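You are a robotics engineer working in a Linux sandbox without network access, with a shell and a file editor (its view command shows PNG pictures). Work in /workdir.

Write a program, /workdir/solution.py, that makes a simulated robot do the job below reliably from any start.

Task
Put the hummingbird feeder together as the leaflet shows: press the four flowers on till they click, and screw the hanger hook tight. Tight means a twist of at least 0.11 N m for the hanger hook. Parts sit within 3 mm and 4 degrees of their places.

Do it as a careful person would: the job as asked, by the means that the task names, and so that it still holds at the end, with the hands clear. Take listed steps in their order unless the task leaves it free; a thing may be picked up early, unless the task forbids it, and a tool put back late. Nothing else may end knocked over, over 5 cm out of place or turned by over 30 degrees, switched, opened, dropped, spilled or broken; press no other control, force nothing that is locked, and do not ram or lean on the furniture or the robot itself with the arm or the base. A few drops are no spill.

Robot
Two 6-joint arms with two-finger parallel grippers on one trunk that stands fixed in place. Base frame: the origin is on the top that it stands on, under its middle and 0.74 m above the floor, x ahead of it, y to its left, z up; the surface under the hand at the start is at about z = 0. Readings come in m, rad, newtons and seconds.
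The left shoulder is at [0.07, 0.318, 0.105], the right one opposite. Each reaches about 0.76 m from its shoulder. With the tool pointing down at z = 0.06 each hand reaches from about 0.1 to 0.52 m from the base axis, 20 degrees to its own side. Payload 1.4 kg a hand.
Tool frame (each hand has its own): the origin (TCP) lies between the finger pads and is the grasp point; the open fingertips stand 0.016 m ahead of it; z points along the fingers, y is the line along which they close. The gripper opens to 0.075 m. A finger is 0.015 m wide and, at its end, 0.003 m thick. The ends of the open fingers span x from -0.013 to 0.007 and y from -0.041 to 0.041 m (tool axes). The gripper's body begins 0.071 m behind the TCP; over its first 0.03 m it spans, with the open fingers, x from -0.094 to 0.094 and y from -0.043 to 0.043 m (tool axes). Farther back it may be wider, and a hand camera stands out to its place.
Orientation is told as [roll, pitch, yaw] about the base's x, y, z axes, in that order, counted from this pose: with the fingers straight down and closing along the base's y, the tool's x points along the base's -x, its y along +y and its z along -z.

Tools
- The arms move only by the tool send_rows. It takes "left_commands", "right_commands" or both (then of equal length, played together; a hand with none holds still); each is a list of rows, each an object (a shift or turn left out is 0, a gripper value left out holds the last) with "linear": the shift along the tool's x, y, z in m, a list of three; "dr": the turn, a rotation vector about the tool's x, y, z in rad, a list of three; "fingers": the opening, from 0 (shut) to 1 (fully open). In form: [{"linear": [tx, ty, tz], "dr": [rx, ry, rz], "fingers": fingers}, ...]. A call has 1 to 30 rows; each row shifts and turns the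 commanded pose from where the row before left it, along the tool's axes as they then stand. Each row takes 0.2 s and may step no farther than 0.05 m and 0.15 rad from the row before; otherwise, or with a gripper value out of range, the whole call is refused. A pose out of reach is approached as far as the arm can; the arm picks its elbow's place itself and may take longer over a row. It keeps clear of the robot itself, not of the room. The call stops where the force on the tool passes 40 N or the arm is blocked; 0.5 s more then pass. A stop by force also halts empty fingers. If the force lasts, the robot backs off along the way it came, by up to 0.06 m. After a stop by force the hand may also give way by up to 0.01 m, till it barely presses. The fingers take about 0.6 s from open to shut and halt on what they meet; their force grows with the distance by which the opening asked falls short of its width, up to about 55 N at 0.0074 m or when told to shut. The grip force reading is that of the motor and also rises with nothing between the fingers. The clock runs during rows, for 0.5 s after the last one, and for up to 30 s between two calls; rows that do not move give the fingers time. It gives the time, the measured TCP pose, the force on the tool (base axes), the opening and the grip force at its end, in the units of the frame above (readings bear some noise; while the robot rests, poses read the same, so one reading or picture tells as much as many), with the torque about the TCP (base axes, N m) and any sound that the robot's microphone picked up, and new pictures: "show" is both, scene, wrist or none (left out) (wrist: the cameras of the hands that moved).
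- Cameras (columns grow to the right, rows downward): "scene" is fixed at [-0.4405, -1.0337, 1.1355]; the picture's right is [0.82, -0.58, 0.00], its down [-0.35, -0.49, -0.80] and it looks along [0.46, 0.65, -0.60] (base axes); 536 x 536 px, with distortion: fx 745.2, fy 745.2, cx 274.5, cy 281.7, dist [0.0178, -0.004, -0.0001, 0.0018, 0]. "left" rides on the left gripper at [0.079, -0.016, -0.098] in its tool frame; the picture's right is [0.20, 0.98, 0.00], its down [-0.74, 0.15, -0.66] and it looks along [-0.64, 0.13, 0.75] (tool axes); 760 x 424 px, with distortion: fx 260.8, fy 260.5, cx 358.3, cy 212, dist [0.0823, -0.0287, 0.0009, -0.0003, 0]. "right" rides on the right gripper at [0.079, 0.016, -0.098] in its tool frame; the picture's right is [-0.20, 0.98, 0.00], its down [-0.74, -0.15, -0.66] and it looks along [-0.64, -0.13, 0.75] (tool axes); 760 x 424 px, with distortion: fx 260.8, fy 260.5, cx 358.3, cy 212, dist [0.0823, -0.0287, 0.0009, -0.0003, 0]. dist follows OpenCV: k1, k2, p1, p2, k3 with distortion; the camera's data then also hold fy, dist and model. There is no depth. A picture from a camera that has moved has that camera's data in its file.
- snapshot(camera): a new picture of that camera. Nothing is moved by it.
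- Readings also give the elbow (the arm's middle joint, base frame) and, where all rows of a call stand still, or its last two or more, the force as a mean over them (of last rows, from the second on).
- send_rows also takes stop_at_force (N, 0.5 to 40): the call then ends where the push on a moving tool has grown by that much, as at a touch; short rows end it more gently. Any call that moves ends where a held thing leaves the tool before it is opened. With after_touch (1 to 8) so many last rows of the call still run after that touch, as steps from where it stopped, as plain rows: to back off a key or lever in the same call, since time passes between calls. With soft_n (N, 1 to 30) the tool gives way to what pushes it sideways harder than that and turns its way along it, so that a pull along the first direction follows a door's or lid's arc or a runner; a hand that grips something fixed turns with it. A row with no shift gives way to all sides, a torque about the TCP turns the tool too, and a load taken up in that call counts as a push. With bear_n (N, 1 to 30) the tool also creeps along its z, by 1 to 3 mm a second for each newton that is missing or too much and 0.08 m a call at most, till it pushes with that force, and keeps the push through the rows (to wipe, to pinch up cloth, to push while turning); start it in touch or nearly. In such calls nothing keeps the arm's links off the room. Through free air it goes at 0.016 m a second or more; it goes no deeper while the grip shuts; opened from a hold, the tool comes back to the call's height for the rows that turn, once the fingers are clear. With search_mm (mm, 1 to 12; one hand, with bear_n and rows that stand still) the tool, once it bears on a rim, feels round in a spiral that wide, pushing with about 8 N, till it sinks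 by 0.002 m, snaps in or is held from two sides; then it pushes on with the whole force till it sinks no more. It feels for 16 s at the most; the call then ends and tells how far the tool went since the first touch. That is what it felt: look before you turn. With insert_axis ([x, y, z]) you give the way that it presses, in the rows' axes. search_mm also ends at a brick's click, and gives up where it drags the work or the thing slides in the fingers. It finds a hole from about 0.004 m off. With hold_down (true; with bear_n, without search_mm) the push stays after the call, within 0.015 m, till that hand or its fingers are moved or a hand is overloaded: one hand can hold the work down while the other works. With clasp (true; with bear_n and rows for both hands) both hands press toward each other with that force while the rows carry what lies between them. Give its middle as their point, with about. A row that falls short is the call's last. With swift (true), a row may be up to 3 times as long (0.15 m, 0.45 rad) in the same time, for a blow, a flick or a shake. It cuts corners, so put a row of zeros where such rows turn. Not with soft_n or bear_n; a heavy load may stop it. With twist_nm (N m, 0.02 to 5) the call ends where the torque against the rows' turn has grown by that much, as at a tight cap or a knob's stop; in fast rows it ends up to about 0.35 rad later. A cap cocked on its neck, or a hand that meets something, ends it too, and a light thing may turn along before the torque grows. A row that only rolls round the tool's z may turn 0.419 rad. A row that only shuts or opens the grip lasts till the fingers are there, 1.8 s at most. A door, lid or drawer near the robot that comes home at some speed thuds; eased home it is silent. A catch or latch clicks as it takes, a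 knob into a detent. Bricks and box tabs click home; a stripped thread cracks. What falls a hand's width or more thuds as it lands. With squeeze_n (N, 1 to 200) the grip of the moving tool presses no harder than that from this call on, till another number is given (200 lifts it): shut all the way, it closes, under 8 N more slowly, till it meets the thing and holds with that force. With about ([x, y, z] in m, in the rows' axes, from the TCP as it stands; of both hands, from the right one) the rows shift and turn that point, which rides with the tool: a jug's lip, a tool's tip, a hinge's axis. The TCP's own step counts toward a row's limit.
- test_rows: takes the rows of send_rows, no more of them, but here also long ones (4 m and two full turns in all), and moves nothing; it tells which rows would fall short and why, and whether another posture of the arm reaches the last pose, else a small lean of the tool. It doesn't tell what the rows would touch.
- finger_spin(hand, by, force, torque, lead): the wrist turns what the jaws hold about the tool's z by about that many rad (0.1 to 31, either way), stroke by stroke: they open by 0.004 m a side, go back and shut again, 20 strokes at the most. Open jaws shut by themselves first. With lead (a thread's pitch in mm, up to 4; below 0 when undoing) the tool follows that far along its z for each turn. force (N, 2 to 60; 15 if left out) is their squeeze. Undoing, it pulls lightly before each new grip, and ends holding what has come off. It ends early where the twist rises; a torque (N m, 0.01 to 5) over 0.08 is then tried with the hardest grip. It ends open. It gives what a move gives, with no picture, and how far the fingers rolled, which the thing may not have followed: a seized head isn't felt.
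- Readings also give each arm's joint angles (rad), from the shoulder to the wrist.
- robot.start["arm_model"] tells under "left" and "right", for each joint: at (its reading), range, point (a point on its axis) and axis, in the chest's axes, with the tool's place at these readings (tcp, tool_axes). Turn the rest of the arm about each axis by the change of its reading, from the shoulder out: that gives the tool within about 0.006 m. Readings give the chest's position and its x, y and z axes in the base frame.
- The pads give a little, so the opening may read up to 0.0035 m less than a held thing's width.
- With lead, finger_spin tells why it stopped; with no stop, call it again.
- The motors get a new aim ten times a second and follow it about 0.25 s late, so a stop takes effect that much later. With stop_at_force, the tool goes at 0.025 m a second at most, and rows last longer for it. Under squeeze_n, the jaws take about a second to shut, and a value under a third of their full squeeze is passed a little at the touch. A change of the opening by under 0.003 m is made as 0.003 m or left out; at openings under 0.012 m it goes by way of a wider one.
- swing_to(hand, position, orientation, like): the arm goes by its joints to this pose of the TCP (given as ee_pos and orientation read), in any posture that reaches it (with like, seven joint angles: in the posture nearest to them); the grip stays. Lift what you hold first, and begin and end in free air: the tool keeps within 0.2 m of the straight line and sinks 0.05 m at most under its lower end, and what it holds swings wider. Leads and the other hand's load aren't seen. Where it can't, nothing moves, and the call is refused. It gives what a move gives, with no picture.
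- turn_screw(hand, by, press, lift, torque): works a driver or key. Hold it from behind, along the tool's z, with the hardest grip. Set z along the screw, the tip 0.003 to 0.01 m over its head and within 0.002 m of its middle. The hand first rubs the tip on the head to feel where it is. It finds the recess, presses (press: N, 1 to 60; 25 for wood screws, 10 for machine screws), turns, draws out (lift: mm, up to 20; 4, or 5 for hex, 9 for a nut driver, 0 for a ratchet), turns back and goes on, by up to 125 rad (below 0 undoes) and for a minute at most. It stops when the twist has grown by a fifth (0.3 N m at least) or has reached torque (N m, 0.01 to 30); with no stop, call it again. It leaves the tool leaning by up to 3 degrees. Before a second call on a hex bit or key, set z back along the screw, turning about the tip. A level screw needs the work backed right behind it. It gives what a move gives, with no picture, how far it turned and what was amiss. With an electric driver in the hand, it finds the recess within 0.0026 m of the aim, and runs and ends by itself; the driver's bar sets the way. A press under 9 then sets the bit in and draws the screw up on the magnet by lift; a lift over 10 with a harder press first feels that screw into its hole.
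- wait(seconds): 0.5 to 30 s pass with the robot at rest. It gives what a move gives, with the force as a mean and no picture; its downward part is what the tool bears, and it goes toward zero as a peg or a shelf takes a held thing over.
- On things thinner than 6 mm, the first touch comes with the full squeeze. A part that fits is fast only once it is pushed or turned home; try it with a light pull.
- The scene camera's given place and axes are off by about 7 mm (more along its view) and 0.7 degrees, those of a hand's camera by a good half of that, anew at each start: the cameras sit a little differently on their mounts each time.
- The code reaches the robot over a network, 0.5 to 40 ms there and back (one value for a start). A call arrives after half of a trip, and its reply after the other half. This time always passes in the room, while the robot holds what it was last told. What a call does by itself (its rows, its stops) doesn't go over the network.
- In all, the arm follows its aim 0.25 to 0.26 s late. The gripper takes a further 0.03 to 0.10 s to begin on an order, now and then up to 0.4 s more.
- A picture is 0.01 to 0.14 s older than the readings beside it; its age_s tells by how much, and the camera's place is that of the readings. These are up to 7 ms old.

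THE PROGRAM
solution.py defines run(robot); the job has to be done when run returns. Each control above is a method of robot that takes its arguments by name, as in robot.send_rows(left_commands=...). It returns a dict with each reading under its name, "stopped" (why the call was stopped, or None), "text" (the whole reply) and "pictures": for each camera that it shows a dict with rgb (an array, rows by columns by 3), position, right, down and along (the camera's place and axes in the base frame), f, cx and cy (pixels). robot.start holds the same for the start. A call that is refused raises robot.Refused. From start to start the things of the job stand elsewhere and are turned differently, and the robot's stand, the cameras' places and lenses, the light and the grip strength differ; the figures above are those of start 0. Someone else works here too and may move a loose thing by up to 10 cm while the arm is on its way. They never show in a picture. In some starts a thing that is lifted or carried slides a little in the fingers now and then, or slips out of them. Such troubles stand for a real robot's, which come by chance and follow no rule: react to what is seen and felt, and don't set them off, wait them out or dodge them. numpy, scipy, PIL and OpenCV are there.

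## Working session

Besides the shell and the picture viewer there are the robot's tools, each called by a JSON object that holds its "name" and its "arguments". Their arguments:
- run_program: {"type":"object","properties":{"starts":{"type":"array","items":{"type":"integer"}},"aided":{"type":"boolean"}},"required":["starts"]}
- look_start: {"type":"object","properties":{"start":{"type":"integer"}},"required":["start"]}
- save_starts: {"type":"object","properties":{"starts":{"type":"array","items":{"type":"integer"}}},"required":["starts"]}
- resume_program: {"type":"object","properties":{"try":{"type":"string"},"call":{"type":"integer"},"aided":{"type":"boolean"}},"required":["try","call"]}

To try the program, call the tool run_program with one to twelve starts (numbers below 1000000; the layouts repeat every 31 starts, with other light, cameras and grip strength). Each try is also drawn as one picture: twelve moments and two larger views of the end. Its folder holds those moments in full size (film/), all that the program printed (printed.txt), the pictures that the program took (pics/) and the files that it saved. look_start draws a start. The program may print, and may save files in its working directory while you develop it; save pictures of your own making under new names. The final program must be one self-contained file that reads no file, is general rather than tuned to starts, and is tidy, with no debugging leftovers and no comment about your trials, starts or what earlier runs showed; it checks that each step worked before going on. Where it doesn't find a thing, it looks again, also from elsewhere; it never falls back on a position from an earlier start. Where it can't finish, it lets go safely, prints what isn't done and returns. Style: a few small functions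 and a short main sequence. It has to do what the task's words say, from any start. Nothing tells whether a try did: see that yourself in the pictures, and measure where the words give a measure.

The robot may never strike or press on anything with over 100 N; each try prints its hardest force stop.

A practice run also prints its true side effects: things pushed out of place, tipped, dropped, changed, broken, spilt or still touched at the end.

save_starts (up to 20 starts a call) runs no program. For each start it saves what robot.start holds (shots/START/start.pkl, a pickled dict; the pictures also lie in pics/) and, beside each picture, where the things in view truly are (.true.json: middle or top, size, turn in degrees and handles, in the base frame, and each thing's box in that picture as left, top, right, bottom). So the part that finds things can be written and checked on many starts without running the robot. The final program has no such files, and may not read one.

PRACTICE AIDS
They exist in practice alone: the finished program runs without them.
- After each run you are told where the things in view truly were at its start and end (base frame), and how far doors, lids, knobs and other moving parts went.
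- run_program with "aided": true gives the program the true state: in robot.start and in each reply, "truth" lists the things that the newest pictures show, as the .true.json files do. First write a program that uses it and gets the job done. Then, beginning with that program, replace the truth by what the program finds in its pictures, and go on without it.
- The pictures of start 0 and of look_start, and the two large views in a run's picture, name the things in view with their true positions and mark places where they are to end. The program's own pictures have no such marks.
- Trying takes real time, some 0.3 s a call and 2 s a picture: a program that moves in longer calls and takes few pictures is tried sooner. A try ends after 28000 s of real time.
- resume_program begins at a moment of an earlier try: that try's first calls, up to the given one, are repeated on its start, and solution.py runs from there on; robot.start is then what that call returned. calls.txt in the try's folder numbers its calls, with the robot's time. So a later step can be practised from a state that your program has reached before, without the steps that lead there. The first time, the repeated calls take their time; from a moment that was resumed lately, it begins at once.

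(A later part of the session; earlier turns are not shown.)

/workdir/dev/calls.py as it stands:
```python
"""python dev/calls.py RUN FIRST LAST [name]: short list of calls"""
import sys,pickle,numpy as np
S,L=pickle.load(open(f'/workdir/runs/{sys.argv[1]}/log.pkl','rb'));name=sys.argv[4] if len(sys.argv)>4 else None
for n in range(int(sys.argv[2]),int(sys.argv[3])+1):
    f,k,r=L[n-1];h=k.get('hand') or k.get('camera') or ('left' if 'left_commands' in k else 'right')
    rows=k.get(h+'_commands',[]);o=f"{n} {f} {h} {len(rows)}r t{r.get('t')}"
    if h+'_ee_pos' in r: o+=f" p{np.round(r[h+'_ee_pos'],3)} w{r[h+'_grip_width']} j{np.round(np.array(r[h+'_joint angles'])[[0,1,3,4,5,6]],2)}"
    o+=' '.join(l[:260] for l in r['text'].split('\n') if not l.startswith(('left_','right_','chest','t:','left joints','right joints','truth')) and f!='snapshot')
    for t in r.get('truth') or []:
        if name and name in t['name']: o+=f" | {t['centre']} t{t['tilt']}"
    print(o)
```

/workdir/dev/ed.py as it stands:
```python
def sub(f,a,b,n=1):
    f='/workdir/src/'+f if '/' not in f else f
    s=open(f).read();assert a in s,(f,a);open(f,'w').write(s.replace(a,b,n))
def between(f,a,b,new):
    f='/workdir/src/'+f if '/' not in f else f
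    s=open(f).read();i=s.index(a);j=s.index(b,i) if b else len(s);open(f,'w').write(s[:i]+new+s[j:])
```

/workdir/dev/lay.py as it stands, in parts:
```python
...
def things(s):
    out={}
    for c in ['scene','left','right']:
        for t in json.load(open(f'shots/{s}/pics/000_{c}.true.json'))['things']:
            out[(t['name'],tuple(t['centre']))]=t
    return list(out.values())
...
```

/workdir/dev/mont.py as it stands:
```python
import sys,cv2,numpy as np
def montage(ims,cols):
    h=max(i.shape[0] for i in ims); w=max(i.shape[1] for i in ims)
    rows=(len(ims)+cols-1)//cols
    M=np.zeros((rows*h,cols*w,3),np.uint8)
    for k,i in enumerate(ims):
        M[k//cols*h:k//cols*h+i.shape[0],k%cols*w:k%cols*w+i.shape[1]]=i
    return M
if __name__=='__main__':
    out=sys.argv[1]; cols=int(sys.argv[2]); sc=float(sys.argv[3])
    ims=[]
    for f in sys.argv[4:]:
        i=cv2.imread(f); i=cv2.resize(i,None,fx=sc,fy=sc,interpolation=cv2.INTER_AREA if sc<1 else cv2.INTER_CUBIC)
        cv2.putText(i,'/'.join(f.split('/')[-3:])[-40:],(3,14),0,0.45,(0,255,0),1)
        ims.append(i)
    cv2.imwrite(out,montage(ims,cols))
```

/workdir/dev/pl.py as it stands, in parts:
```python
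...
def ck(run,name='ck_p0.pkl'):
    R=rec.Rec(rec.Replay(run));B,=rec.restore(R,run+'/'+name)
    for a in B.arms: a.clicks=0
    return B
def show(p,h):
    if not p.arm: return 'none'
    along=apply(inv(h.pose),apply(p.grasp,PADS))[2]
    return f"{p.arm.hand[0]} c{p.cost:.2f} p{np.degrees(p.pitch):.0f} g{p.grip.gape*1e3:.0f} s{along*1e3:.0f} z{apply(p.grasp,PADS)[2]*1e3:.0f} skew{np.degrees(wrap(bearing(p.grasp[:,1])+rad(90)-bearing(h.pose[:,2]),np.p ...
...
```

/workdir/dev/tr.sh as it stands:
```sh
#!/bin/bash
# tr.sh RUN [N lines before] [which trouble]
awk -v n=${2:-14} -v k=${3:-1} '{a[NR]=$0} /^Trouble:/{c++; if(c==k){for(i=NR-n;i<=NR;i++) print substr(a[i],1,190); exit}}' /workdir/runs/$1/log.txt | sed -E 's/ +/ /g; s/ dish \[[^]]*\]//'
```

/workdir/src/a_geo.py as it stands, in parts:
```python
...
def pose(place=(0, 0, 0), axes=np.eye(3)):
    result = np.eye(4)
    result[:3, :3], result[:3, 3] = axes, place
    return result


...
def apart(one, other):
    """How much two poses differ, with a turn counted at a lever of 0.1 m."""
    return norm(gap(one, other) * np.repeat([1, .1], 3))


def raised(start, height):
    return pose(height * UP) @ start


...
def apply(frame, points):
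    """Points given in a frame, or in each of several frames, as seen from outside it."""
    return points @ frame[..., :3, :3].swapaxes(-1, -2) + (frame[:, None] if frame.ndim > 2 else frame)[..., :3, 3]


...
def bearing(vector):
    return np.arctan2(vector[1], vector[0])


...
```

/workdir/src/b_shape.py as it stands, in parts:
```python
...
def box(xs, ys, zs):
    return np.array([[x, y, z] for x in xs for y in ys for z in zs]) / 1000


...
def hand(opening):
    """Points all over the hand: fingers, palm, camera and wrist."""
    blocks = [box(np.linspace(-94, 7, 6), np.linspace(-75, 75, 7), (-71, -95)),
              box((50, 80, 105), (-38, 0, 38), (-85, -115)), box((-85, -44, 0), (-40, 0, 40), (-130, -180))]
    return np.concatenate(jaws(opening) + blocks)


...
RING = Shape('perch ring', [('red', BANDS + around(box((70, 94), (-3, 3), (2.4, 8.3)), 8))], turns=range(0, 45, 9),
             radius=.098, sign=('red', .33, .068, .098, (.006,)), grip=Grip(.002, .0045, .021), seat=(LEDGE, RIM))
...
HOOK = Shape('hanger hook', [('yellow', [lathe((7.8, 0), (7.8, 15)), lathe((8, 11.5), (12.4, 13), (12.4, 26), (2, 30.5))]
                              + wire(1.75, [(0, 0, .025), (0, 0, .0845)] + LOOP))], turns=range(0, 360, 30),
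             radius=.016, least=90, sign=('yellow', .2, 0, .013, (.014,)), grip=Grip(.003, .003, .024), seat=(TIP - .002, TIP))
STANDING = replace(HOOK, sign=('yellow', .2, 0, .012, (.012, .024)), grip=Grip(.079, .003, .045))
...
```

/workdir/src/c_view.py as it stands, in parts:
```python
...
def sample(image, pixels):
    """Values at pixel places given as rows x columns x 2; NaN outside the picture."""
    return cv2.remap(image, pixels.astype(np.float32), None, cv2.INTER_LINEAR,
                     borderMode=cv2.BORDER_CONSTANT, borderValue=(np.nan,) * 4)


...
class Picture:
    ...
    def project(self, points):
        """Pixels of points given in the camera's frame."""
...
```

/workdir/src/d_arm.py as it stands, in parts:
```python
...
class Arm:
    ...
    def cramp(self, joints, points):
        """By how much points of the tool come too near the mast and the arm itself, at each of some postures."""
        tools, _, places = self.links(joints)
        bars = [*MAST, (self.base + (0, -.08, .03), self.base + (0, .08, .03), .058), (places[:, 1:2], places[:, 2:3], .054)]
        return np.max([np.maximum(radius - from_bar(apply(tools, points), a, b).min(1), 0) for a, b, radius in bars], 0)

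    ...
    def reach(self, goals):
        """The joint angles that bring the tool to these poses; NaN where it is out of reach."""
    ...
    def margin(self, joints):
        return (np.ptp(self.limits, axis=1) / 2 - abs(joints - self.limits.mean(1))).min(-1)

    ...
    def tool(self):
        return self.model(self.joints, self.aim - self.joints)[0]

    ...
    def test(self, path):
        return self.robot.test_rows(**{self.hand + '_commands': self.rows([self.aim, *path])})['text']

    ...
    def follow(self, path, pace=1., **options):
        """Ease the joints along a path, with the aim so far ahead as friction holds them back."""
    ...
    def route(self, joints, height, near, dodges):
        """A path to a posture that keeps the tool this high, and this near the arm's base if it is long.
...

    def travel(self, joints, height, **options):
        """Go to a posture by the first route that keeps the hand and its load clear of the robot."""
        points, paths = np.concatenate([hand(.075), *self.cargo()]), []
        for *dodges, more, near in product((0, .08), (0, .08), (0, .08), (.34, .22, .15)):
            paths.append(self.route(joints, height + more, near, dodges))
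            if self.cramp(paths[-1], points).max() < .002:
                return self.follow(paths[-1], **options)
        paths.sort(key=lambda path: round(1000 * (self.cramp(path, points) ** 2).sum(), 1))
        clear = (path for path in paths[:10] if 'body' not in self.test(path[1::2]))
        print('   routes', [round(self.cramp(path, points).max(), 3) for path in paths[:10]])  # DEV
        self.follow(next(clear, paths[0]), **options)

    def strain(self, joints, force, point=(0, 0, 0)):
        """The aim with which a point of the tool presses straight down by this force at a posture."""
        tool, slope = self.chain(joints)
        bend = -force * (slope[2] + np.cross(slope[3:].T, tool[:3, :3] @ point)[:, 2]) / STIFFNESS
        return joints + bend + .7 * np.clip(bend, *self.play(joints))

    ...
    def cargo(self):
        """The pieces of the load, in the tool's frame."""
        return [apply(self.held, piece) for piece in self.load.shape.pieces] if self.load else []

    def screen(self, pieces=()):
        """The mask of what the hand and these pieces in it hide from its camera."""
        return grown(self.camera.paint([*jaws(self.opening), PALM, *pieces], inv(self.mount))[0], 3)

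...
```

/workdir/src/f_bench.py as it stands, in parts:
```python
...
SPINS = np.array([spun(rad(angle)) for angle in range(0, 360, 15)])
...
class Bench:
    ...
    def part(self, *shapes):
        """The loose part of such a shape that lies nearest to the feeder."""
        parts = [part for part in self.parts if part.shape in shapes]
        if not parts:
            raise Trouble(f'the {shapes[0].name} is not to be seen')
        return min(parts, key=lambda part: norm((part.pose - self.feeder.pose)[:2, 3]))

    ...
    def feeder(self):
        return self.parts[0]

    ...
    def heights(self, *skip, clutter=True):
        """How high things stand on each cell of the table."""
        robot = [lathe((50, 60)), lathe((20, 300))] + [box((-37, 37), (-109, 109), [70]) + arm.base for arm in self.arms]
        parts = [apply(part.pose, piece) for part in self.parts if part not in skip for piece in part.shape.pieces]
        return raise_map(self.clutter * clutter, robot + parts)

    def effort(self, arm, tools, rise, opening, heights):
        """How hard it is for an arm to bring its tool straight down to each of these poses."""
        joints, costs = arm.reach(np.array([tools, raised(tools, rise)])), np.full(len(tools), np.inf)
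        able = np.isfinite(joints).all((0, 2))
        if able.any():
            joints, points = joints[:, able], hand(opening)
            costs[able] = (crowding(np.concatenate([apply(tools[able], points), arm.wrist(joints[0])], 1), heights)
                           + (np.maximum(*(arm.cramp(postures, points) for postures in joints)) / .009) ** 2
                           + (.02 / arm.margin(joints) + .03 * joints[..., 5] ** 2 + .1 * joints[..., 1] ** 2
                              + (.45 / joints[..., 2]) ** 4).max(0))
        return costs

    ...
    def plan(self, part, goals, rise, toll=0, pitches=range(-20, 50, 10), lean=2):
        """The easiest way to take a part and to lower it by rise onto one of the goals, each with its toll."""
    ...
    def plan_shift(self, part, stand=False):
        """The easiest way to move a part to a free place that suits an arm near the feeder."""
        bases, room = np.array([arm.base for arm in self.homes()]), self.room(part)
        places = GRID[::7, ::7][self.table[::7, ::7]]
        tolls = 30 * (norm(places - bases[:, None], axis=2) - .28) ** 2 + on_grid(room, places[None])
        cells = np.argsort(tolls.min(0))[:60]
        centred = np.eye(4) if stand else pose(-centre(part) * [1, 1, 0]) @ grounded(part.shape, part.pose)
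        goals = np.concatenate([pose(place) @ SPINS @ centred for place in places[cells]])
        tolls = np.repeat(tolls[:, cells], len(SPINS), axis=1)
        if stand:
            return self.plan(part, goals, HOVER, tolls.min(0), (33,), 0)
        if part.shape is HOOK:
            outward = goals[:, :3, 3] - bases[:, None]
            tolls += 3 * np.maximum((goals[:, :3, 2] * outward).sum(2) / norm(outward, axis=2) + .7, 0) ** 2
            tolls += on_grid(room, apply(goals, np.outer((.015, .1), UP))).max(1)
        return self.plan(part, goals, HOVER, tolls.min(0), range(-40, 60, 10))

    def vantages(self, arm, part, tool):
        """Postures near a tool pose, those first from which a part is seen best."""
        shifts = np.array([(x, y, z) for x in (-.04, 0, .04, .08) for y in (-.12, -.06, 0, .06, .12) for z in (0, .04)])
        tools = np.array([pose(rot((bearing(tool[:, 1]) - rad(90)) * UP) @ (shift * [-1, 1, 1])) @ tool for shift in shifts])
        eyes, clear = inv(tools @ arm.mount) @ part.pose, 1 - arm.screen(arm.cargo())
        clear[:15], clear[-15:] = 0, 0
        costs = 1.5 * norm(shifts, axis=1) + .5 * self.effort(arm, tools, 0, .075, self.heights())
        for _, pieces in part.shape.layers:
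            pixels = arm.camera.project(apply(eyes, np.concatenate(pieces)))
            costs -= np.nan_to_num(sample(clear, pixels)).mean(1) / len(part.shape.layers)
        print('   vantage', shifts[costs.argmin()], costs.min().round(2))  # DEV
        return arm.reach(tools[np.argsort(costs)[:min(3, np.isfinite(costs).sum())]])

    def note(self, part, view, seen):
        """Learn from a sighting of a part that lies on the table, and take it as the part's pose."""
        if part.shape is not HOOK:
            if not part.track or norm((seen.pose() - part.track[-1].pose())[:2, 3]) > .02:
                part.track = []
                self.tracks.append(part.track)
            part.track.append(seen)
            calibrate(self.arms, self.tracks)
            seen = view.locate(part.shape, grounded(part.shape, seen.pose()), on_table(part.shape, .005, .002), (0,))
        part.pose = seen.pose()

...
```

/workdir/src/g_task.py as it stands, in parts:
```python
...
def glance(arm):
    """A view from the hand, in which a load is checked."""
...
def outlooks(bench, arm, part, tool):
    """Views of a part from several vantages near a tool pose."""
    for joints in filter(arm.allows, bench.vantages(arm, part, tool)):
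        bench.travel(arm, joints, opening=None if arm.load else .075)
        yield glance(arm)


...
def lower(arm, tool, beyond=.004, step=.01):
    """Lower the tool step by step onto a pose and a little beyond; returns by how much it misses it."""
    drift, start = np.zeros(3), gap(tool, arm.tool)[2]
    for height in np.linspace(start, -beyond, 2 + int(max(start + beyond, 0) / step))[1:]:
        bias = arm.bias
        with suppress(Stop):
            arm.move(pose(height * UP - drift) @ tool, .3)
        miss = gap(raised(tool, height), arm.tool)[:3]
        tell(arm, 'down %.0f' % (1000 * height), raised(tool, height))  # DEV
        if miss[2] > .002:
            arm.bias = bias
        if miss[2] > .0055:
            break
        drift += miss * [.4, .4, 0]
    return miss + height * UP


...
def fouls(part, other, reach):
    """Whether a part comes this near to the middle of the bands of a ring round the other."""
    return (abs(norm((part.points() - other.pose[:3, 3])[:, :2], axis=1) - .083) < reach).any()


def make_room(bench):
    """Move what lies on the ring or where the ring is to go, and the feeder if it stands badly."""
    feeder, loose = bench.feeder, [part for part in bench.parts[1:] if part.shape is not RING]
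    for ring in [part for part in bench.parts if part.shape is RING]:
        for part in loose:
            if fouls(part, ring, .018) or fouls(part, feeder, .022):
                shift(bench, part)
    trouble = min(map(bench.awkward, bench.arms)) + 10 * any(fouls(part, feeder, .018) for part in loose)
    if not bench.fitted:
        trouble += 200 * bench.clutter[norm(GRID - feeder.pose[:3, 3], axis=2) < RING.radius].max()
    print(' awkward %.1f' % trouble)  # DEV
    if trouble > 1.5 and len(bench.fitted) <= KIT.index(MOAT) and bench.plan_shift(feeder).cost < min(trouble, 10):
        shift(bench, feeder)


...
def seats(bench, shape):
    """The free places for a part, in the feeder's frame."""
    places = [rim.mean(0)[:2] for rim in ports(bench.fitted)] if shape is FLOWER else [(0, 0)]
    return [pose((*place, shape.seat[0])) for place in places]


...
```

```bash
cd /workdir; dev/tr.sh 032_start67 20 2 | head -10; python - <<'E'
import sys;sys.path.insert(0,'/workdir/dev')
from pl import *
B=ck('runs/032_start67','ck_p7_437.pkl');h=B.part(HOOK);p=B.plan_shift(h,True);print(show(p,h));print(p.release.round(3),apply(p.release,hand(.024))[:,2].min(),h.pose.round(3))
E
python dev/mont.py dev/a.png 3 0.65 runs/032_start67/pics/{491,499,504}_left.png runs/032_start64/pics/{183,194,198,211,215,220}_left.png
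```

```text
== checkpoint p7 call 437 t 608 cpu 47 real 922
 awkward 0.0
 take hanger hook left cost 1.04 pitch 33 [-0.88 0.57 1.5 0.85 1. -1.26] 0.024
 vantage [0.04 0. 0. ] -0.84
 spot hanger hook 0.78 0.78 [ 2.7 -3.1 0.7]
 [449 630s] down 26 e[ 0. -2.4 0.5] 0.6d f[ 1 -1 2] w23.7 
 [450 632s] down 13 e[1.5 0.1 1.6] 0.1d f[0 0 4] w23.7 
 [451 633s] down 0 e[ 0.4 -0.4 0.8] 0.2d f[1 1 3] w23.7 
 [452 634s] shut e[0.8 0. 0.7] 0.2d f[1 0 4] w2.8 | true z -11 tilt 97
 held 0.71 [ 0.7 0.6 -1.1 -30.3 -2.9 19.9]
l c1.04 p33 g24 s45 z14 skew-0 el1.50
[[-0.247  0.863 -0.441  0.197]
 [ 0.422  0.506  0.753  0.52 ]
 [ 0.872  0.    -0.489  0.05 ]
 [ 0.     0.     0.     1.   ]] 0.003118799720944636 [[-0.376 -0.063 -0.924  0.407]
 [-0.926  0.018  0.376  0.594]
 [-0.007  0.998 -0.065  0.014]
 [ 0.     0.     0.     1.   ]]
```

View /workdir/dev/a.png

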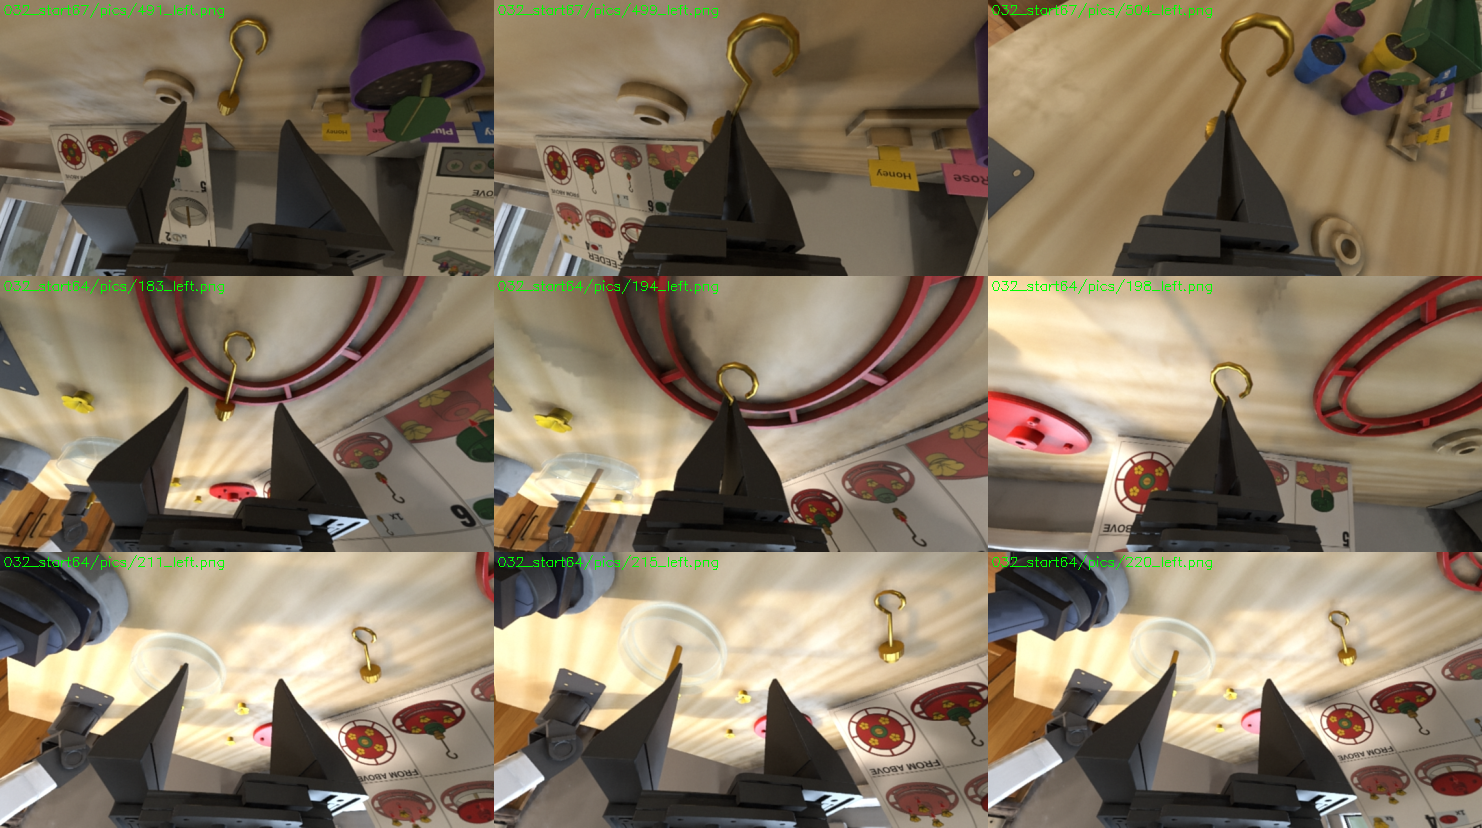

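```bash
cd /workdir; python dev/calls.py 032_start64 416 419 | cut -c1-330; python dev/calls.py 032_start70 407 410 | cut -c1-330;  python dev/calls.py 032_start71 267 271 | cut -c1-330; f(){ sed -E 's/ +/ /g; s/ dish \[[^]]*\]//' | cut -c1-130; }; awk '/checkpoint p5/{c++} /checkpoint p6/{exit} c>=2' runs/032_start71/log.txt | grep -v "down [0-9]" | f | head -34
```

```text
416 test_rows left 7r tNoneevery row is in reach
417 send_rows left 24r t661.4 p[0.141 0.225 0.115] w0.075 j[ 0.35 -0.35  2.21  1.47  1.46  0.56]left hand out of reach, approached as far as the arm can: row 18 (row 18: the arm would meet the robot's body; short by 0.007 m and 0.087 rad)
418 swing_to left 0r t662.1 p[0.141 0.226 0.115] w0.075 j[ 0.35 -0.35  2.21  1.47  1.46  0.56]
419 send_rows left 1r t662.9 p[0.141 0.226 0.115] w0.075 j[ 0.35 -0.35  2.21  1.47  1.46  0.56]
407 test_rows left 7r tNoneevery row is in reach
408 send_rows left 30r t578.3 p[0.15  0.364 0.109] w0.075 j[-0.28 -0.29  2.21  1.46  1.65 -0.58]left hand out of reach, approached as far as the arm can: row 23 (row 23: the arm would meet the robot's body; short by 0.005 m and 0.07 rad)
409 swing_to left 0r t579.0 p[0.151 0.364 0.109] w0.075 j[-0.28 -0.29  2.2   1.46  1.64 -0.58]
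410 send_rows left 1r t579.8 p[0.151 0.364 0.109] w0.075 j[-0.28 -0.29  2.2   1.46  1.64 -0.58]
267 test_rows right 7r tNoneevery row is in reach
268 send_rows right 30r t365.8 p[ 0.217 -0.018  0.179] w0.075 j[ 1.05  0.07  1.53  1.33  1.31 -1.24]
269 send_rows right 23r t370.1 p[-0.002  0.145  0.079] w0.075 j[ 1.67  0.68  1.08  1.36  1.21 -1.72]right hand out of reach, approached as far as the arm can: row 19 (row 19: the arm would meet the other arm; short by 0.008 m and 0.017 rad)
270 swing_to right 0r t370.9 p[-0.001  0.145  0.079] w0.075 j[ 1.67  0.68  1.08  1.36  1.22 -1.72]
271 send_rows right 1r t371.6 p[-0.001  0.145  0.079] w0.075 j[ 1.67  0.68  1.08  1.36  1.22 -1.72]
== checkpoint p5 call 342 t 484 cpu 47 real 748
 awkward 0.0
 take feeder flower right cost 0.99 pitch 0 [1.69 0.78 1.15 1.15 1.56 0.89] 0.05
 barred [1.69 0.78 1.15 1.15 1.56 0.89]
 take feeder flower right cost 1.35 pitch -10 [1.61 0.74 1.25 1.13 1.39 1.33] 0.05
 vantage [0. 0. 0.] -0.89
 spot feeder flower 0.9 0.9 [-0.2 -2.2 2.5]
["right hand out of reach, approached as far as the arm can: row 2 (row 2: the arm would meet the robot's body; short by 0.005 m a
["right hand out of reach, approached as far as the arm can: row 1 (row 1: the arm would meet the robot's body; short by 0.005 m a
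 [358 518s] down -3 e[-2.2 -1.4 8.8] 0.6d f[-1 1 0] w49.9 
 [359 520s] shut e[-2.4 -1.4 5.7] 0.6d f[0 0 0] w28.5 | true z 0 tilt 0
 held 0.76 [ 1. -0.5 -0.5 -12.2 -7.1 -3.7]
 held 0.78 [ 0.4 0.1 -0.4 -5.5 6.4 -0.2]
 [372 537s] down -3 e[-0.1 1.2 3.6] 0.9d f[1 1 3] w28.5 | true z 0 tilt 0
 take feeder flower left cost 0.32 pitch 10 [1.27 0.11 2.09 0.76 1.58 0.03] 0.05
 vantage [0. 0. 0.] -0.98
 spot feeder flower 0.92 0.92 [ 2.4 3.8 -0.3]
 [387 560s] shut e[-1.6 0.7 1.3] 0.6d f[-2 1 3] w28.5 | true z 0 tilt 1
 held 1.0 [ 0.4 -1.5 0.3 0.5 -9.2 8.8]
 vantage [ 0.04 -0.06 0. ] -0.76
 held 0.79 [ 0.9 -0.1 -0.3 7.5 38.5 31.5]
 spot feeder 0.78 0.78 [ 0.9 -0.9 0.2]
 held 0.82 [ -0.6 0.2 0.2 -243. -45.8 -1179.8]
 spot feeder 0.72 0.72 [-0.4 2. -1.1]
 [404 581s] down -4 e[-3.6 -2.6 10.6] 0.6d f[ 1 -3 12] w28.5 | true z 53 tilt 1 off [-3 -1] t0
 held 0.91 [ -0.4 -0. 0. -18.7 -38. -83. ]
 spot feeder 0.73 0.73 [ 2.1 0.4 -0.4]
 [413 590s] down -4 e[-0.4 -0.4 10.8] 0.4d f[ 4 -3 13] w28.5 | true z 53 tilt 3 off [3 2] t0
 held 0.88 [ -0.1 -0. -0. 6.9 -24.6 25.4]
 spot feeder 0.73 0.73 [-0.8 -1.2 0.2]
 [421 599s] down -4 e[-2.2 -0.8 4.4] 0.2d f[ 3 -2 10] w28.5 | true z 46 tilt 4 off [1 0] t0
 [422 600s] press 10 e[-0.2 -0.2 -0.7] 0.2d f[ 0 0 13] w28.5 | true z 45 tilt 4 off [2 0] t0
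 [423 602s] press 16 e[ 0.5 0.9 -2.4] 0.2d f[-1 0 19] w28.5 | true z 45 tilt 4 off [ 0 -1] t0 heard: snap
 spot feeder 0.8 0.8 [ 0.9 -0.7 0.8]
```

```bash
cd /workdir; grep -h "hand out of reach" runs/0{2[5-9],3*}_*/log.txt | sed -E 's/.*can: //' | sort | uniq -c | sort -rn | cut -c1-170 | head -40; grep -h "^Trouble" runs/0{2[7-9],3*}_*/log.txt | sed -E 's/row [0-9]+//; s/left|right//g' | cut -c1-120| sort | uniq -c | sort -rn
```

```text
      5 row 1 (row 1: the arm would meet the robot's body; short by 0.018 m and 0.052 rad)"]
      2 row 2 (row 2: the arm would meet the robot's body; short by 0.019 m and 0.105 rad)"]
      2 row 1 (row 1: the arm would meet the robot's body; short by 0.019 m and 0.052 rad)"]
      2 row 1 (row 1: the arm can't take that pose from this posture; short by 0.0 m and 0.07 rad)"]
      1 row 7 (row 7: the arm would meet the robot's body; short by 0.005 m and 0.0 rad)"]
      1 row 6 (row 6: the arm would meet the robot's body; short by 0.019 m and 0.035 rad)"]
      1 row 6 (row 6: the arm would meet the robot's body; short by 0.005 m and 0.0 rad)"]
      1 row 5 (row 5: the arm would meet the robot's body; short by 0.003 m and 0.0 rad)"]
      1 row 4 (row 4: the arm would meet the robot's body; short by 0.006 m and 0.0 rad)"]
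      1 row 4 (row 4: the arm would meet the robot's body; short by 0.005 m and 0.0 rad)"]
      1 row 23 (row 23: the arm would meet the robot's body; short by 0.005 m and 0.07 rad)"]
      1 row 22 (row 22: the arm would meet the robot's body; short by 0.009 m and 0.105 rad)"]
      1 row 2 (row 2: the arm would meet the robot's body; short by 0.005 m and 0.0 rad)"]
      1 row 19 (row 19: the arm would meet the robot's body; short by 0.009 m and 0.105 rad)"]
      1 row 19 (row 19: the arm would meet the robot's body; short by 0.006 m and 0.07 rad)"]
      1 row 19 (row 19: the arm would meet the other arm; short by 0.008 m and 0.017 rad)']
      1 row 18 (row 18: the arm would meet the robot's body; short by 0.023 m and 0.122 rad)"]
      1 row 18 (row 18: the arm would meet the robot's body; short by 0.019 m and 0.122 rad)"]
      1 row 18 (row 18: the arm would meet the robot's body; short by 0.007 m and 0.087 rad)"]
      1 row 16 (row 16: the arm would meet the robot's body; short by 0.008 m and 0.052 rad)"]
      1 row 14 (row 14: the arm would meet the robot's body; short by 0.025 m and 0.052 rad)"]
      1 row 12 (row 12: the arm would meet the robot's body; short by 0.014 m and 0.035 rad)"]
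      1 row 1 (row 1: the arm would meet the robot's body; short by 0.02 m and 0.052 rad)"]
      1 row 1 (row 1: the arm would meet the robot's body; short by 0.017 m and 0.052 rad)"]
      1 row 1 (row 1: the arm would meet the robot's body; short by 0.016 m and 0.052 rad)"]
      1 row 1 (row 1: the arm would meet the robot's body; short by 0.013 m and 0.052 rad)"]
      1 row 1 (row 1: the arm would meet the robot's body; short by 0.005 m and 0.0 rad)"]
      1 row 1 (row 1: the arm would meet the robot's body; short by 0.004 m and 0.017 rad)"]
     14 Trouble: it found no way there; nothing moved.
      9 Trouble: the hanger hook is not to be seen.
      8 Trouble: the  arm was stopped: stopped in  ( hand): the held thing  the tool; the commanded pose is now the measured one
      8 Trouble: the  arm was stopped: out of reach.
      5 Trouble: zero-size array to reduction operation maximum which has no identity.
      5 Trouble: the  arm cannot reach that far.
      4 Trouble: the perch ring is not where it was.
      4 Trouble: the hanger hook does not sit .
      4 Trouble: the feeder flower does not go on.
      3 Trouble: the dish is not to be seen.
      2 Trouble: the hanger hook is not where it was.
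      2 Trouble: the  arm was stopped: stopped in  ( hand): the force on the tool passed its limit at 40 N (the readings are fro
      1 Trouble: there is no way to take the hanger hook.
      1 Trouble: there is no way to take the feeder flower.
      1 Trouble: the nectar dish is not where it was.
      1 Trouble: the hanger hook is out of reach.
```

```bash
cd /workdir; for f in runs/0*/log.txt; do awk -v f=$f '/^ take/{t=$2" "$3; if(t!=p){n++; p=t}} /^Trouble.*(held thing|slipped)/{print f, n, t, substr($0,10,60)}' $f; done; ls runs | cut -c1-3 | uniq -c | tail -8
```

```text
runs/026_start5/log.txt 5 hanger hook the left arm was stopped: stopped in row 6 (left hand): the 
runs/026_start5/log.txt 5 hanger hook the left arm was stopped: stopped in row 7 (left hand): the 
runs/030_start37/log.txt 1 hanger hook the left arm was stopped: stopped in row 6 (left hand): the 
runs/030_start37/log.txt 4 feeder cover the left arm was stopped: stopped in row 5 (left hand): the 
runs/030_start58/log.txt 2 perch ring the left arm was stopped: stopped in row 5 (left hand): the 
runs/032_start64/log.txt 1 hanger hook the left arm was stopped: stopped in row 5 (left hand): the 
runs/032_start66/log.txt 1 perch ring the right arm was stopped: stopped in row 10 (right hand): t
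runs/032_start67/log.txt 5 hanger hook the left arm was stopped: stopped in row 5 (left hand): the 
runs/032_start70/log.txt 2 perch ring the left arm was stopped: stopped in row 6 (left hand): the 
runs/032_start83/log.txt 5 hanger hook the left arm was stopped: stopped in row 5 (left hand): the 
      1 025
     12 026
      1 027
      1 028
     12 029
     12 030
      1 031
     12 032
```

```bash
cd /workdir; cp -r src /tmp/src_032; python - <<'E'
import sys;sys.path.insert(0,'dev')
from ed import *
sub('b_shape.py',"box(np.linspace(-94, 7, 6), np.linspace(-75, 75, 7), (-71, -95))","box(np.linspace(-100, 7, 6), np.linspace(-75, 75, 7), (-67, -95))")
between('d_arm.py',"    def travel(self, joints, height, **options):","    def strain(",'''    def travel(self, joints, height, **options):
        """Go to a posture by the first route that keeps the hand and its load clear of the robot."""
        points = np.concatenate([hand(.075), *self.cargo()])
        paths = [self.route(joints, height + more, near, dodges)
                 for *dodges, more, near in product((0, .08), (0, .08), (0, .08), (.34, .22, .15))]
        paths.sort(key=lambda path: round(1000 * (self.cramp(path, points) ** 2).sum(), 2))
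        path = next((path for path in paths if 'would meet' not in self.test(path[1::2])), paths[0])
        if path is not paths[0] or self.cramp(path, points).max() > .002: print('   route', [p is path for p in paths].index(True), self.cramp(path, points).max().round(3))  # DEV
        self.follow(path, **options)

''')
between('f_bench.py',"    def vantages(self","    def note(",'''    def vantages(self, arm, part, tool):
        """Postures near a tool pose from which a part is seen well, each from another side; the best first."""
        across = rot((bearing(tool[:, 1]) - rad(90)) * UP)
        tools = np.array([pose(across @ (-x, y, z)) @ tool @ pose(axes=rot((0, -lean, 0))) for y, x, (z, lean)
                          in product((-.12, -.06, 0, .06, .12), (-.04, 0, .04, .08), ((0, 0), (.04, 0), (.025, .2)))])
        eyes, clear = inv(tools @ arm.mount) @ part.pose, 1 - arm.screen(arm.cargo())
        clear[:15], clear[-15:] = 0, 0
        costs = [1.5 * apart(tool, other) + 3 * norm(gap(tool, other)[3:]) ** 2 for other in tools]
        costs += .5 * self.effort(arm, tools, 0, .075, self.heights())
        for _, pieces in part.shape.layers:
            pixels = arm.camera.project(apply(eyes, np.concatenate(pieces)))
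            costs -= np.nan_to_num(sample(clear, pixels)).mean(1) / len(part.shape.layers)
        best = sorted((min(side, key=costs.item) for side in np.arange(len(tools)).reshape(5, -1)), key=costs.item)
        print('   vantage', (gap(tool, tools[best[0]])[:3] @ across).round(3), costs[best[:3]].round(2))  # DEV
        return [arm.reach(tools[k]) for k in best[:3] if costs[k] < costs.min() + .7]

''')
sub('f_bench.py',"(.02 / arm.margin(joints) + .03","((.05 / arm.margin(joints)) ** 2 + .03")
sub('f_bench.py',"(33,), 0)","(35,), 0)")
sub('f_bench.py','''        """Learn from a sighting of a part that lies on the table, and take it as the part's pose."""
        if part.shape is not HOOK:''','''        """Take a sighting as a part's pose; learn from it if the part lies flat on the table."""
        if part.shape is not HOOK and (part.shape is not RING or seen.pose()[2, 3] < .01):''')
sub('g_task.py','''        bench.travel(arm, joints, opening=None if arm.load else .075)
        yield glance(arm)
''','''        with suppress(Stop):
            bench.travel(arm, joints, opening=None if arm.load else .075)
            yield glance(arm)
''')
sub('g_task.py',"if fouls(part, ring, .018) or fouls(part, feeder, .022):","if fouls(part, feeder, .022) or part.shape is HOOK and fouls(part, ring, .018):")
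sub('g_task.py',"Move what lies on the ring or where the ring is to go, and the feeder if it stands badly.","Move the hook off the ring, what lies where the ring is to go, and the feeder if it stands badly.")
E
python - <<'E'
import sys;sys.path.insert(0,'/workdir/dev')
from pl import *
B=ck('runs/032_start66','ck_p7_721.pkl');h=B.part(STANDING,HOOK);a=B.arms[1]
t=time.process_time()
goals=np.concatenate([B.feeder.pose@s@SPINS for s in seats(B,STANDING)]);p=B.plan(h,goals,.024,lean=4);print(p.cost,np.degrees(p.pitch),a.reach(raised(p.release,.024)),time.process_time()-t)
t=time.process_time();print(B.vantages(a,B.feeder,raised(p.release,.024)),time.process_time()-t)
a.test=lambda p:'';a.follow=lambda *a,**k:None
t=time.process_time();B.travel(a,a.reach(p.grasp));print(time.process_time()-t)
E
ls -d runs/*start12 runs/*start24 runs/*start43 runs/*start55 shots/12 shots/24
```

```text
0.6009433697065554 20.0 [ 0.25048037 -0.12140039  1.5610681   1.29508264  1.58663145 -0.0064216 ] 0.11007663700000003
   vantage [-0.04  0.    0.  ] [-0.83 -0.79 -0.74]
[array([ 0.24796296, -0.26321946,  1.67193139,  1.32753183,  1.58580339, -0.00880143]), array([ 0.52721297, -0.23390707,  1.6496174 ,  1.33096539,  1.67782072,  0.25520474]), array([-0.09251707, -0.35627903,  1.72941379,  1.38436511,  1.4747833 , -0.33149116])] 0.039674655
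0.21843631600000002
runs/008_start12
runs/008_start24
runs/024_start12
shots/12
shots/24ls: cannot access 'runs/*start43': No such file or directory
ls: cannot access 'runs/*start55': No such file or directory
```

```bash
cd /workdir; python - <<'E'
import sys;sys.path.insert(0,'/workdir/dev')
from lay import things
import numpy as np
for L in (12,24,23):
    print(L)
    for t in things(L): print('  ',t['name'],t['centre'],t['size'],t['yaw'],t.get('tilt'))
E
cat dev/lay.py | head -20; ls shots/12/pics shots/24/pics runs/008_start24 runs/024_start12 | head -60 | tr '\n' ' '
```

```text
12
   nectar dish [0.299, 0.154, 0.048] [0.145, 0.145, 0.096] -147.0 0
   perch ring [0.37, 0.377, 0.006] [0.196, 0.196, 0.011] -136.0 0
   feeder cover [0.14, -0.117, 0.015] [0.144, 0.144, 0.029] -110.0 0
   ant moat [0.594, 0.426, 0.013] [0.051, 0.051, 0.026] 94.0 0
   feeder flower [0.166, 0.247, 0.008] [0.03, 0.03, 0.016] 76.0 0
   feeder flower [0.265, -0.002, 0.008] [0.03, 0.03, 0.016] 88.0 0
   feeder flower [0.207, 0.055, 0.008] [0.03, 0.03, 0.016] 28.0 0
   feeder flower [0.011, 0.101, 0.008] [0.03, 0.03, 0.016] 30.0 0
   hanger hook [0.723, 0.411, 0.012] [0.031, 0.025, 0.117] -30.0 90
   hook block [0.659, 0.368, 0.01] [0.056, 0.056, 0.02] -129.0 0
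   feeder leaflet [0.621, 0.044, 0.133] [0.42, 0.193, 0.265] -139.0 0
   blue pot [0.691, 0.599, 0.037] [0.052, 0.052, 0.074] -135.0 0
   purple pot [0.752, 0.537, 0.037] [0.052, 0.052, 0.074] -135.0 0
24
   nectar dish [0.345, -0.071, 0.048] [0.145, 0.145, 0.096] -91.0 0
   perch ring [0.565, -0.049, 0.006] [0.196, 0.196, 0.011] -176.0 0
   feeder cover [0.167, -0.059, 0.015] [0.144, 0.144, 0.029] 173.0 0
   ant moat [0.675, 0.158, 0.013] [0.051, 0.051, 0.026] 139.0 0
   feeder flower [0.35, 0.17, 0.008] [0.03, 0.03, 0.016] -47.0 0
   feeder flower [0.23, 0.217, 0.008] [0.03, 0.03, 0.016] -68.0 0
   feeder flower [0.269, 0.114, 0.008] [0.03, 0.03, 0.016] 175.0 0
   feeder flower [0.339, 0.055, 0.008] [0.03, 0.03, 0.016] 30.0 0
   hanger hook [0.762, -0.139, 0.012] [0.031, 0.025, 0.117] -169.0 90
   feeder leaflet [0.589, -0.238, 0.146] [0.42, 0.193, 0.265] -168.0 4
23
   nectar dish [0.379, 0.207, 0.048] [0.145, 0.145, 0.096] -97.0 0
   perch ring [0.379, 0.422, 0.006] [0.196, 0.196, 0.011] -1.0 0
   feeder cover [0.396, 0.018, 0.015] [0.144, 0.144, 0.029] 101.0 0
   ant moat [0.208, 0.353, 0.013] [0.051, 0.051, 0.026] 117.0 0
   feeder flower [0.272, -0.041, 0.008] [0.03, 0.03, 0.016] -176.0 0
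   feeder flower [0.204, -0.066, 0.008] [0.03, 0.03, 0.016] 112.0 0
   feeder flower [0.231, 0.133, 0.008] [0.03, 0.03, 0.016] 147.0 0
   feeder flower [0.095, 0.04, 0.008] [0.03, 0.03, 0.016] -66.0 0
   hanger hook [0.564, 0.593, 0.009] [0.031, 0.025, 0.117] -29.0 97
   feeder leaflet [0.624, 0.298, 0.133] [0.42, 0.193, 0.265] -89.0 0
   hook block [0.513, 0.595, 0.01] [0.056, 0.056, 0.02] -54.0 0
import json,glob,pickle,numpy as np
import cv2
def things(s):
    out={}
    for c in ['scene','left','right']:
        for t in json.load(open(f'shots/{s}/pics/000_{c}.true.json'))['things']:
            out[(t['name'],tuple(t['centre']))]=t
    return list(out.values())
if __name__=='__main__':
    ims=[]
    for s in range(32):
        T=things(s)
        print('---',s)
        im=np.full((260,420,3),255,np.uint8)
        P=lambda c:(int(210-c[1]*220),int(200-c[0]*220))
        for t in T:
            n=t['name']
            if any(k in n for k in['nectar','perch','cover','moat','hook','leaflet']): print('  ',n,t['centre'],t['size'],t['yaw'],t['tilt'],t['foot_top_z'],{k:v for k,v in t.items() if k not in['name','centre','size','yaw','tilt','foot_top_z','box']})
            col={'nectar dish':(200,150,0),'perch ring':(0,0,255),'feeder cover':(255,0,255),'ant moat':(0,160,0),'feeder flower':(0,200,220),'hanger hook':(0,80,160),'hook block':(0,0,0)}.get(n,(170,170,170))
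            if n=='hanger hook':
runs/008_start24: calls.txt film film.png log.pkl pics printed.txt solution.py  runs/024_start12: calls.txt ck_p0.pkl ck_p1.pkl ck_p2.pkl ck_p3.pkl ck_trouble.pkl core.txt film film.png fit001_spot92.jpg fit002_held96.jpg fit003_spot92.jpg fit004_held95.jpg fit005_spot93.jpg fit006_held94.jpg fit007_spot94.jpg fit008_held95.jpg fit009_spot94.jpg fit010_placed.jpg fit011_spot89.jpg fit012_spot98.jpg fit013_held94.jpg fit014_spot65.jpg fit015_held95.jpg fit016_spot88.jpg fit017_placed.jpg fit018_spot84.jpg fit019_spot93.jpg fit020_held93.jpg fit021_spot84.jpg fit022_held95.jpg fit023_spot81.jpg fit024_placed.jpg fit025_spot73.jpg fit026_spot96.jpg fit027_held97.jpg fit028_spot71.jpg fit029_held96.jpg fit030_spot84.jpg fit031_held99.jpg fit032_spot80.jpg fit033_held96.jpg fit034_spot84.jpg fit035_held97.jpg fit036_spot80.jpg fit037_held97.jpg fit038_spot86.jpg fit039_held94.jpg fit040_spot85.jpg fit041_held97.jpg 
```

{"name": "look_start", "arguments": {"start": 24}}

```text
t: 0.0
left_ee_pos: [0.3994, 0.2928, 0.1171]
left_orientation: [-0.018, -0.003, 0.005]
left_contact_force: [0.1, 0.0, -1.1]
left_moment: [0.01, 0.03, 0.03]
left_grip_width: 0.0749
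left_grasp_force: 0.0
left_joint angles: [0.01, 0.433, 0.0, 1.326, 1.379, 1.553, 0.016]
left_elbow: [0.191, 0.2991, 0.345]
right_ee_pos: [0.2382, -0.4634, 0.1735]
right_orientation: [0.0, 0.0, -0.022]
right_contact_force: [-1.6, -0.2, 0.0]
right_moment: [-0.03, 0.0, 0.01]
right_grip_width: 0.0749
right_grasp_force: 0.0
right_joint angles: [-0.637, 0.031, 0.0, 1.6, 1.51, 1.571, -0.614]
right_elbow: [0.0829, -0.3171, 0.3688]
chest position: [0.0, 0.0, 0.1051]
chest axes: [[1.0, 0.0, 0.0], [0.0, 1.0, 0.0], [0.0, 0.0, 1.0]]
pictures: runs/033_start24/pics/000_scene.png, runs/033_start24/pics/000_right.png, runs/033_start24/pics/000_left.png
```

{"name": "look_start", "arguments": {"start": 12}}

```text
t: 0.0
left_ee_pos: [0.3991, 0.2932, 0.1231]
left_orientation: [-0.018, 0.0, 0.006]
left_contact_force: [0.4, -0.1, -0.7]
left_moment: [0.02, -0.04, 0.01]
left_grip_width: 0.075
left_grasp_force: 0.0
left_joint angles: [0.01, 0.436, 0.0, 1.3, 1.405, 1.553, 0.016]
left_elbow: [0.1918, 0.2989, 0.344]
right_ee_pos: [0.3867, -0.2193, 0.1285]
right_orientation: [0.019, 0.018, 0.005]
right_contact_force: [0.3, 0.0, -1.0]
right_moment: [0.03, -0.03, -0.01]
right_grip_width: 0.075
right_grasp_force: 0.1
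right_joint angles: [0.204, 0.436, 0.0, 1.281, 1.438, 1.548, 0.199]
right_elbow: [0.1889, -0.2731, 0.344]
chest position: [-0.0, 0.0, 0.105]
chest axes: [[1.0, 0.0, 0.0], [0.0, 1.0, 0.0], [0.0, 0.0, 1.0]]
pictures: runs/034_start12/pics/000_scene.png, runs/034_start12/pics/000_right.png, runs/034_start12/pics/000_left.png
```

```bash
cd /workdir; python - <<'E'
import cv2,numpy as np
r=[]
for d in ('033_start24','034_start12'):
    s=cv2.imread(f'runs/{d}/pics/000_scene.png');s=cv2.resize(s,(760,760),interpolation=cv2.INTER_CUBIC);l=cv2.imread(f'runs/{d}/pics/000_left.png');rr=cv2.imread(f'runs/{d}/pics/000_right.png')
    r.append(np.vstack([s[:600],l]))
cv2.imwrite('dev/a.png',np.hstack(r))
E
```

```text
(no output)
```

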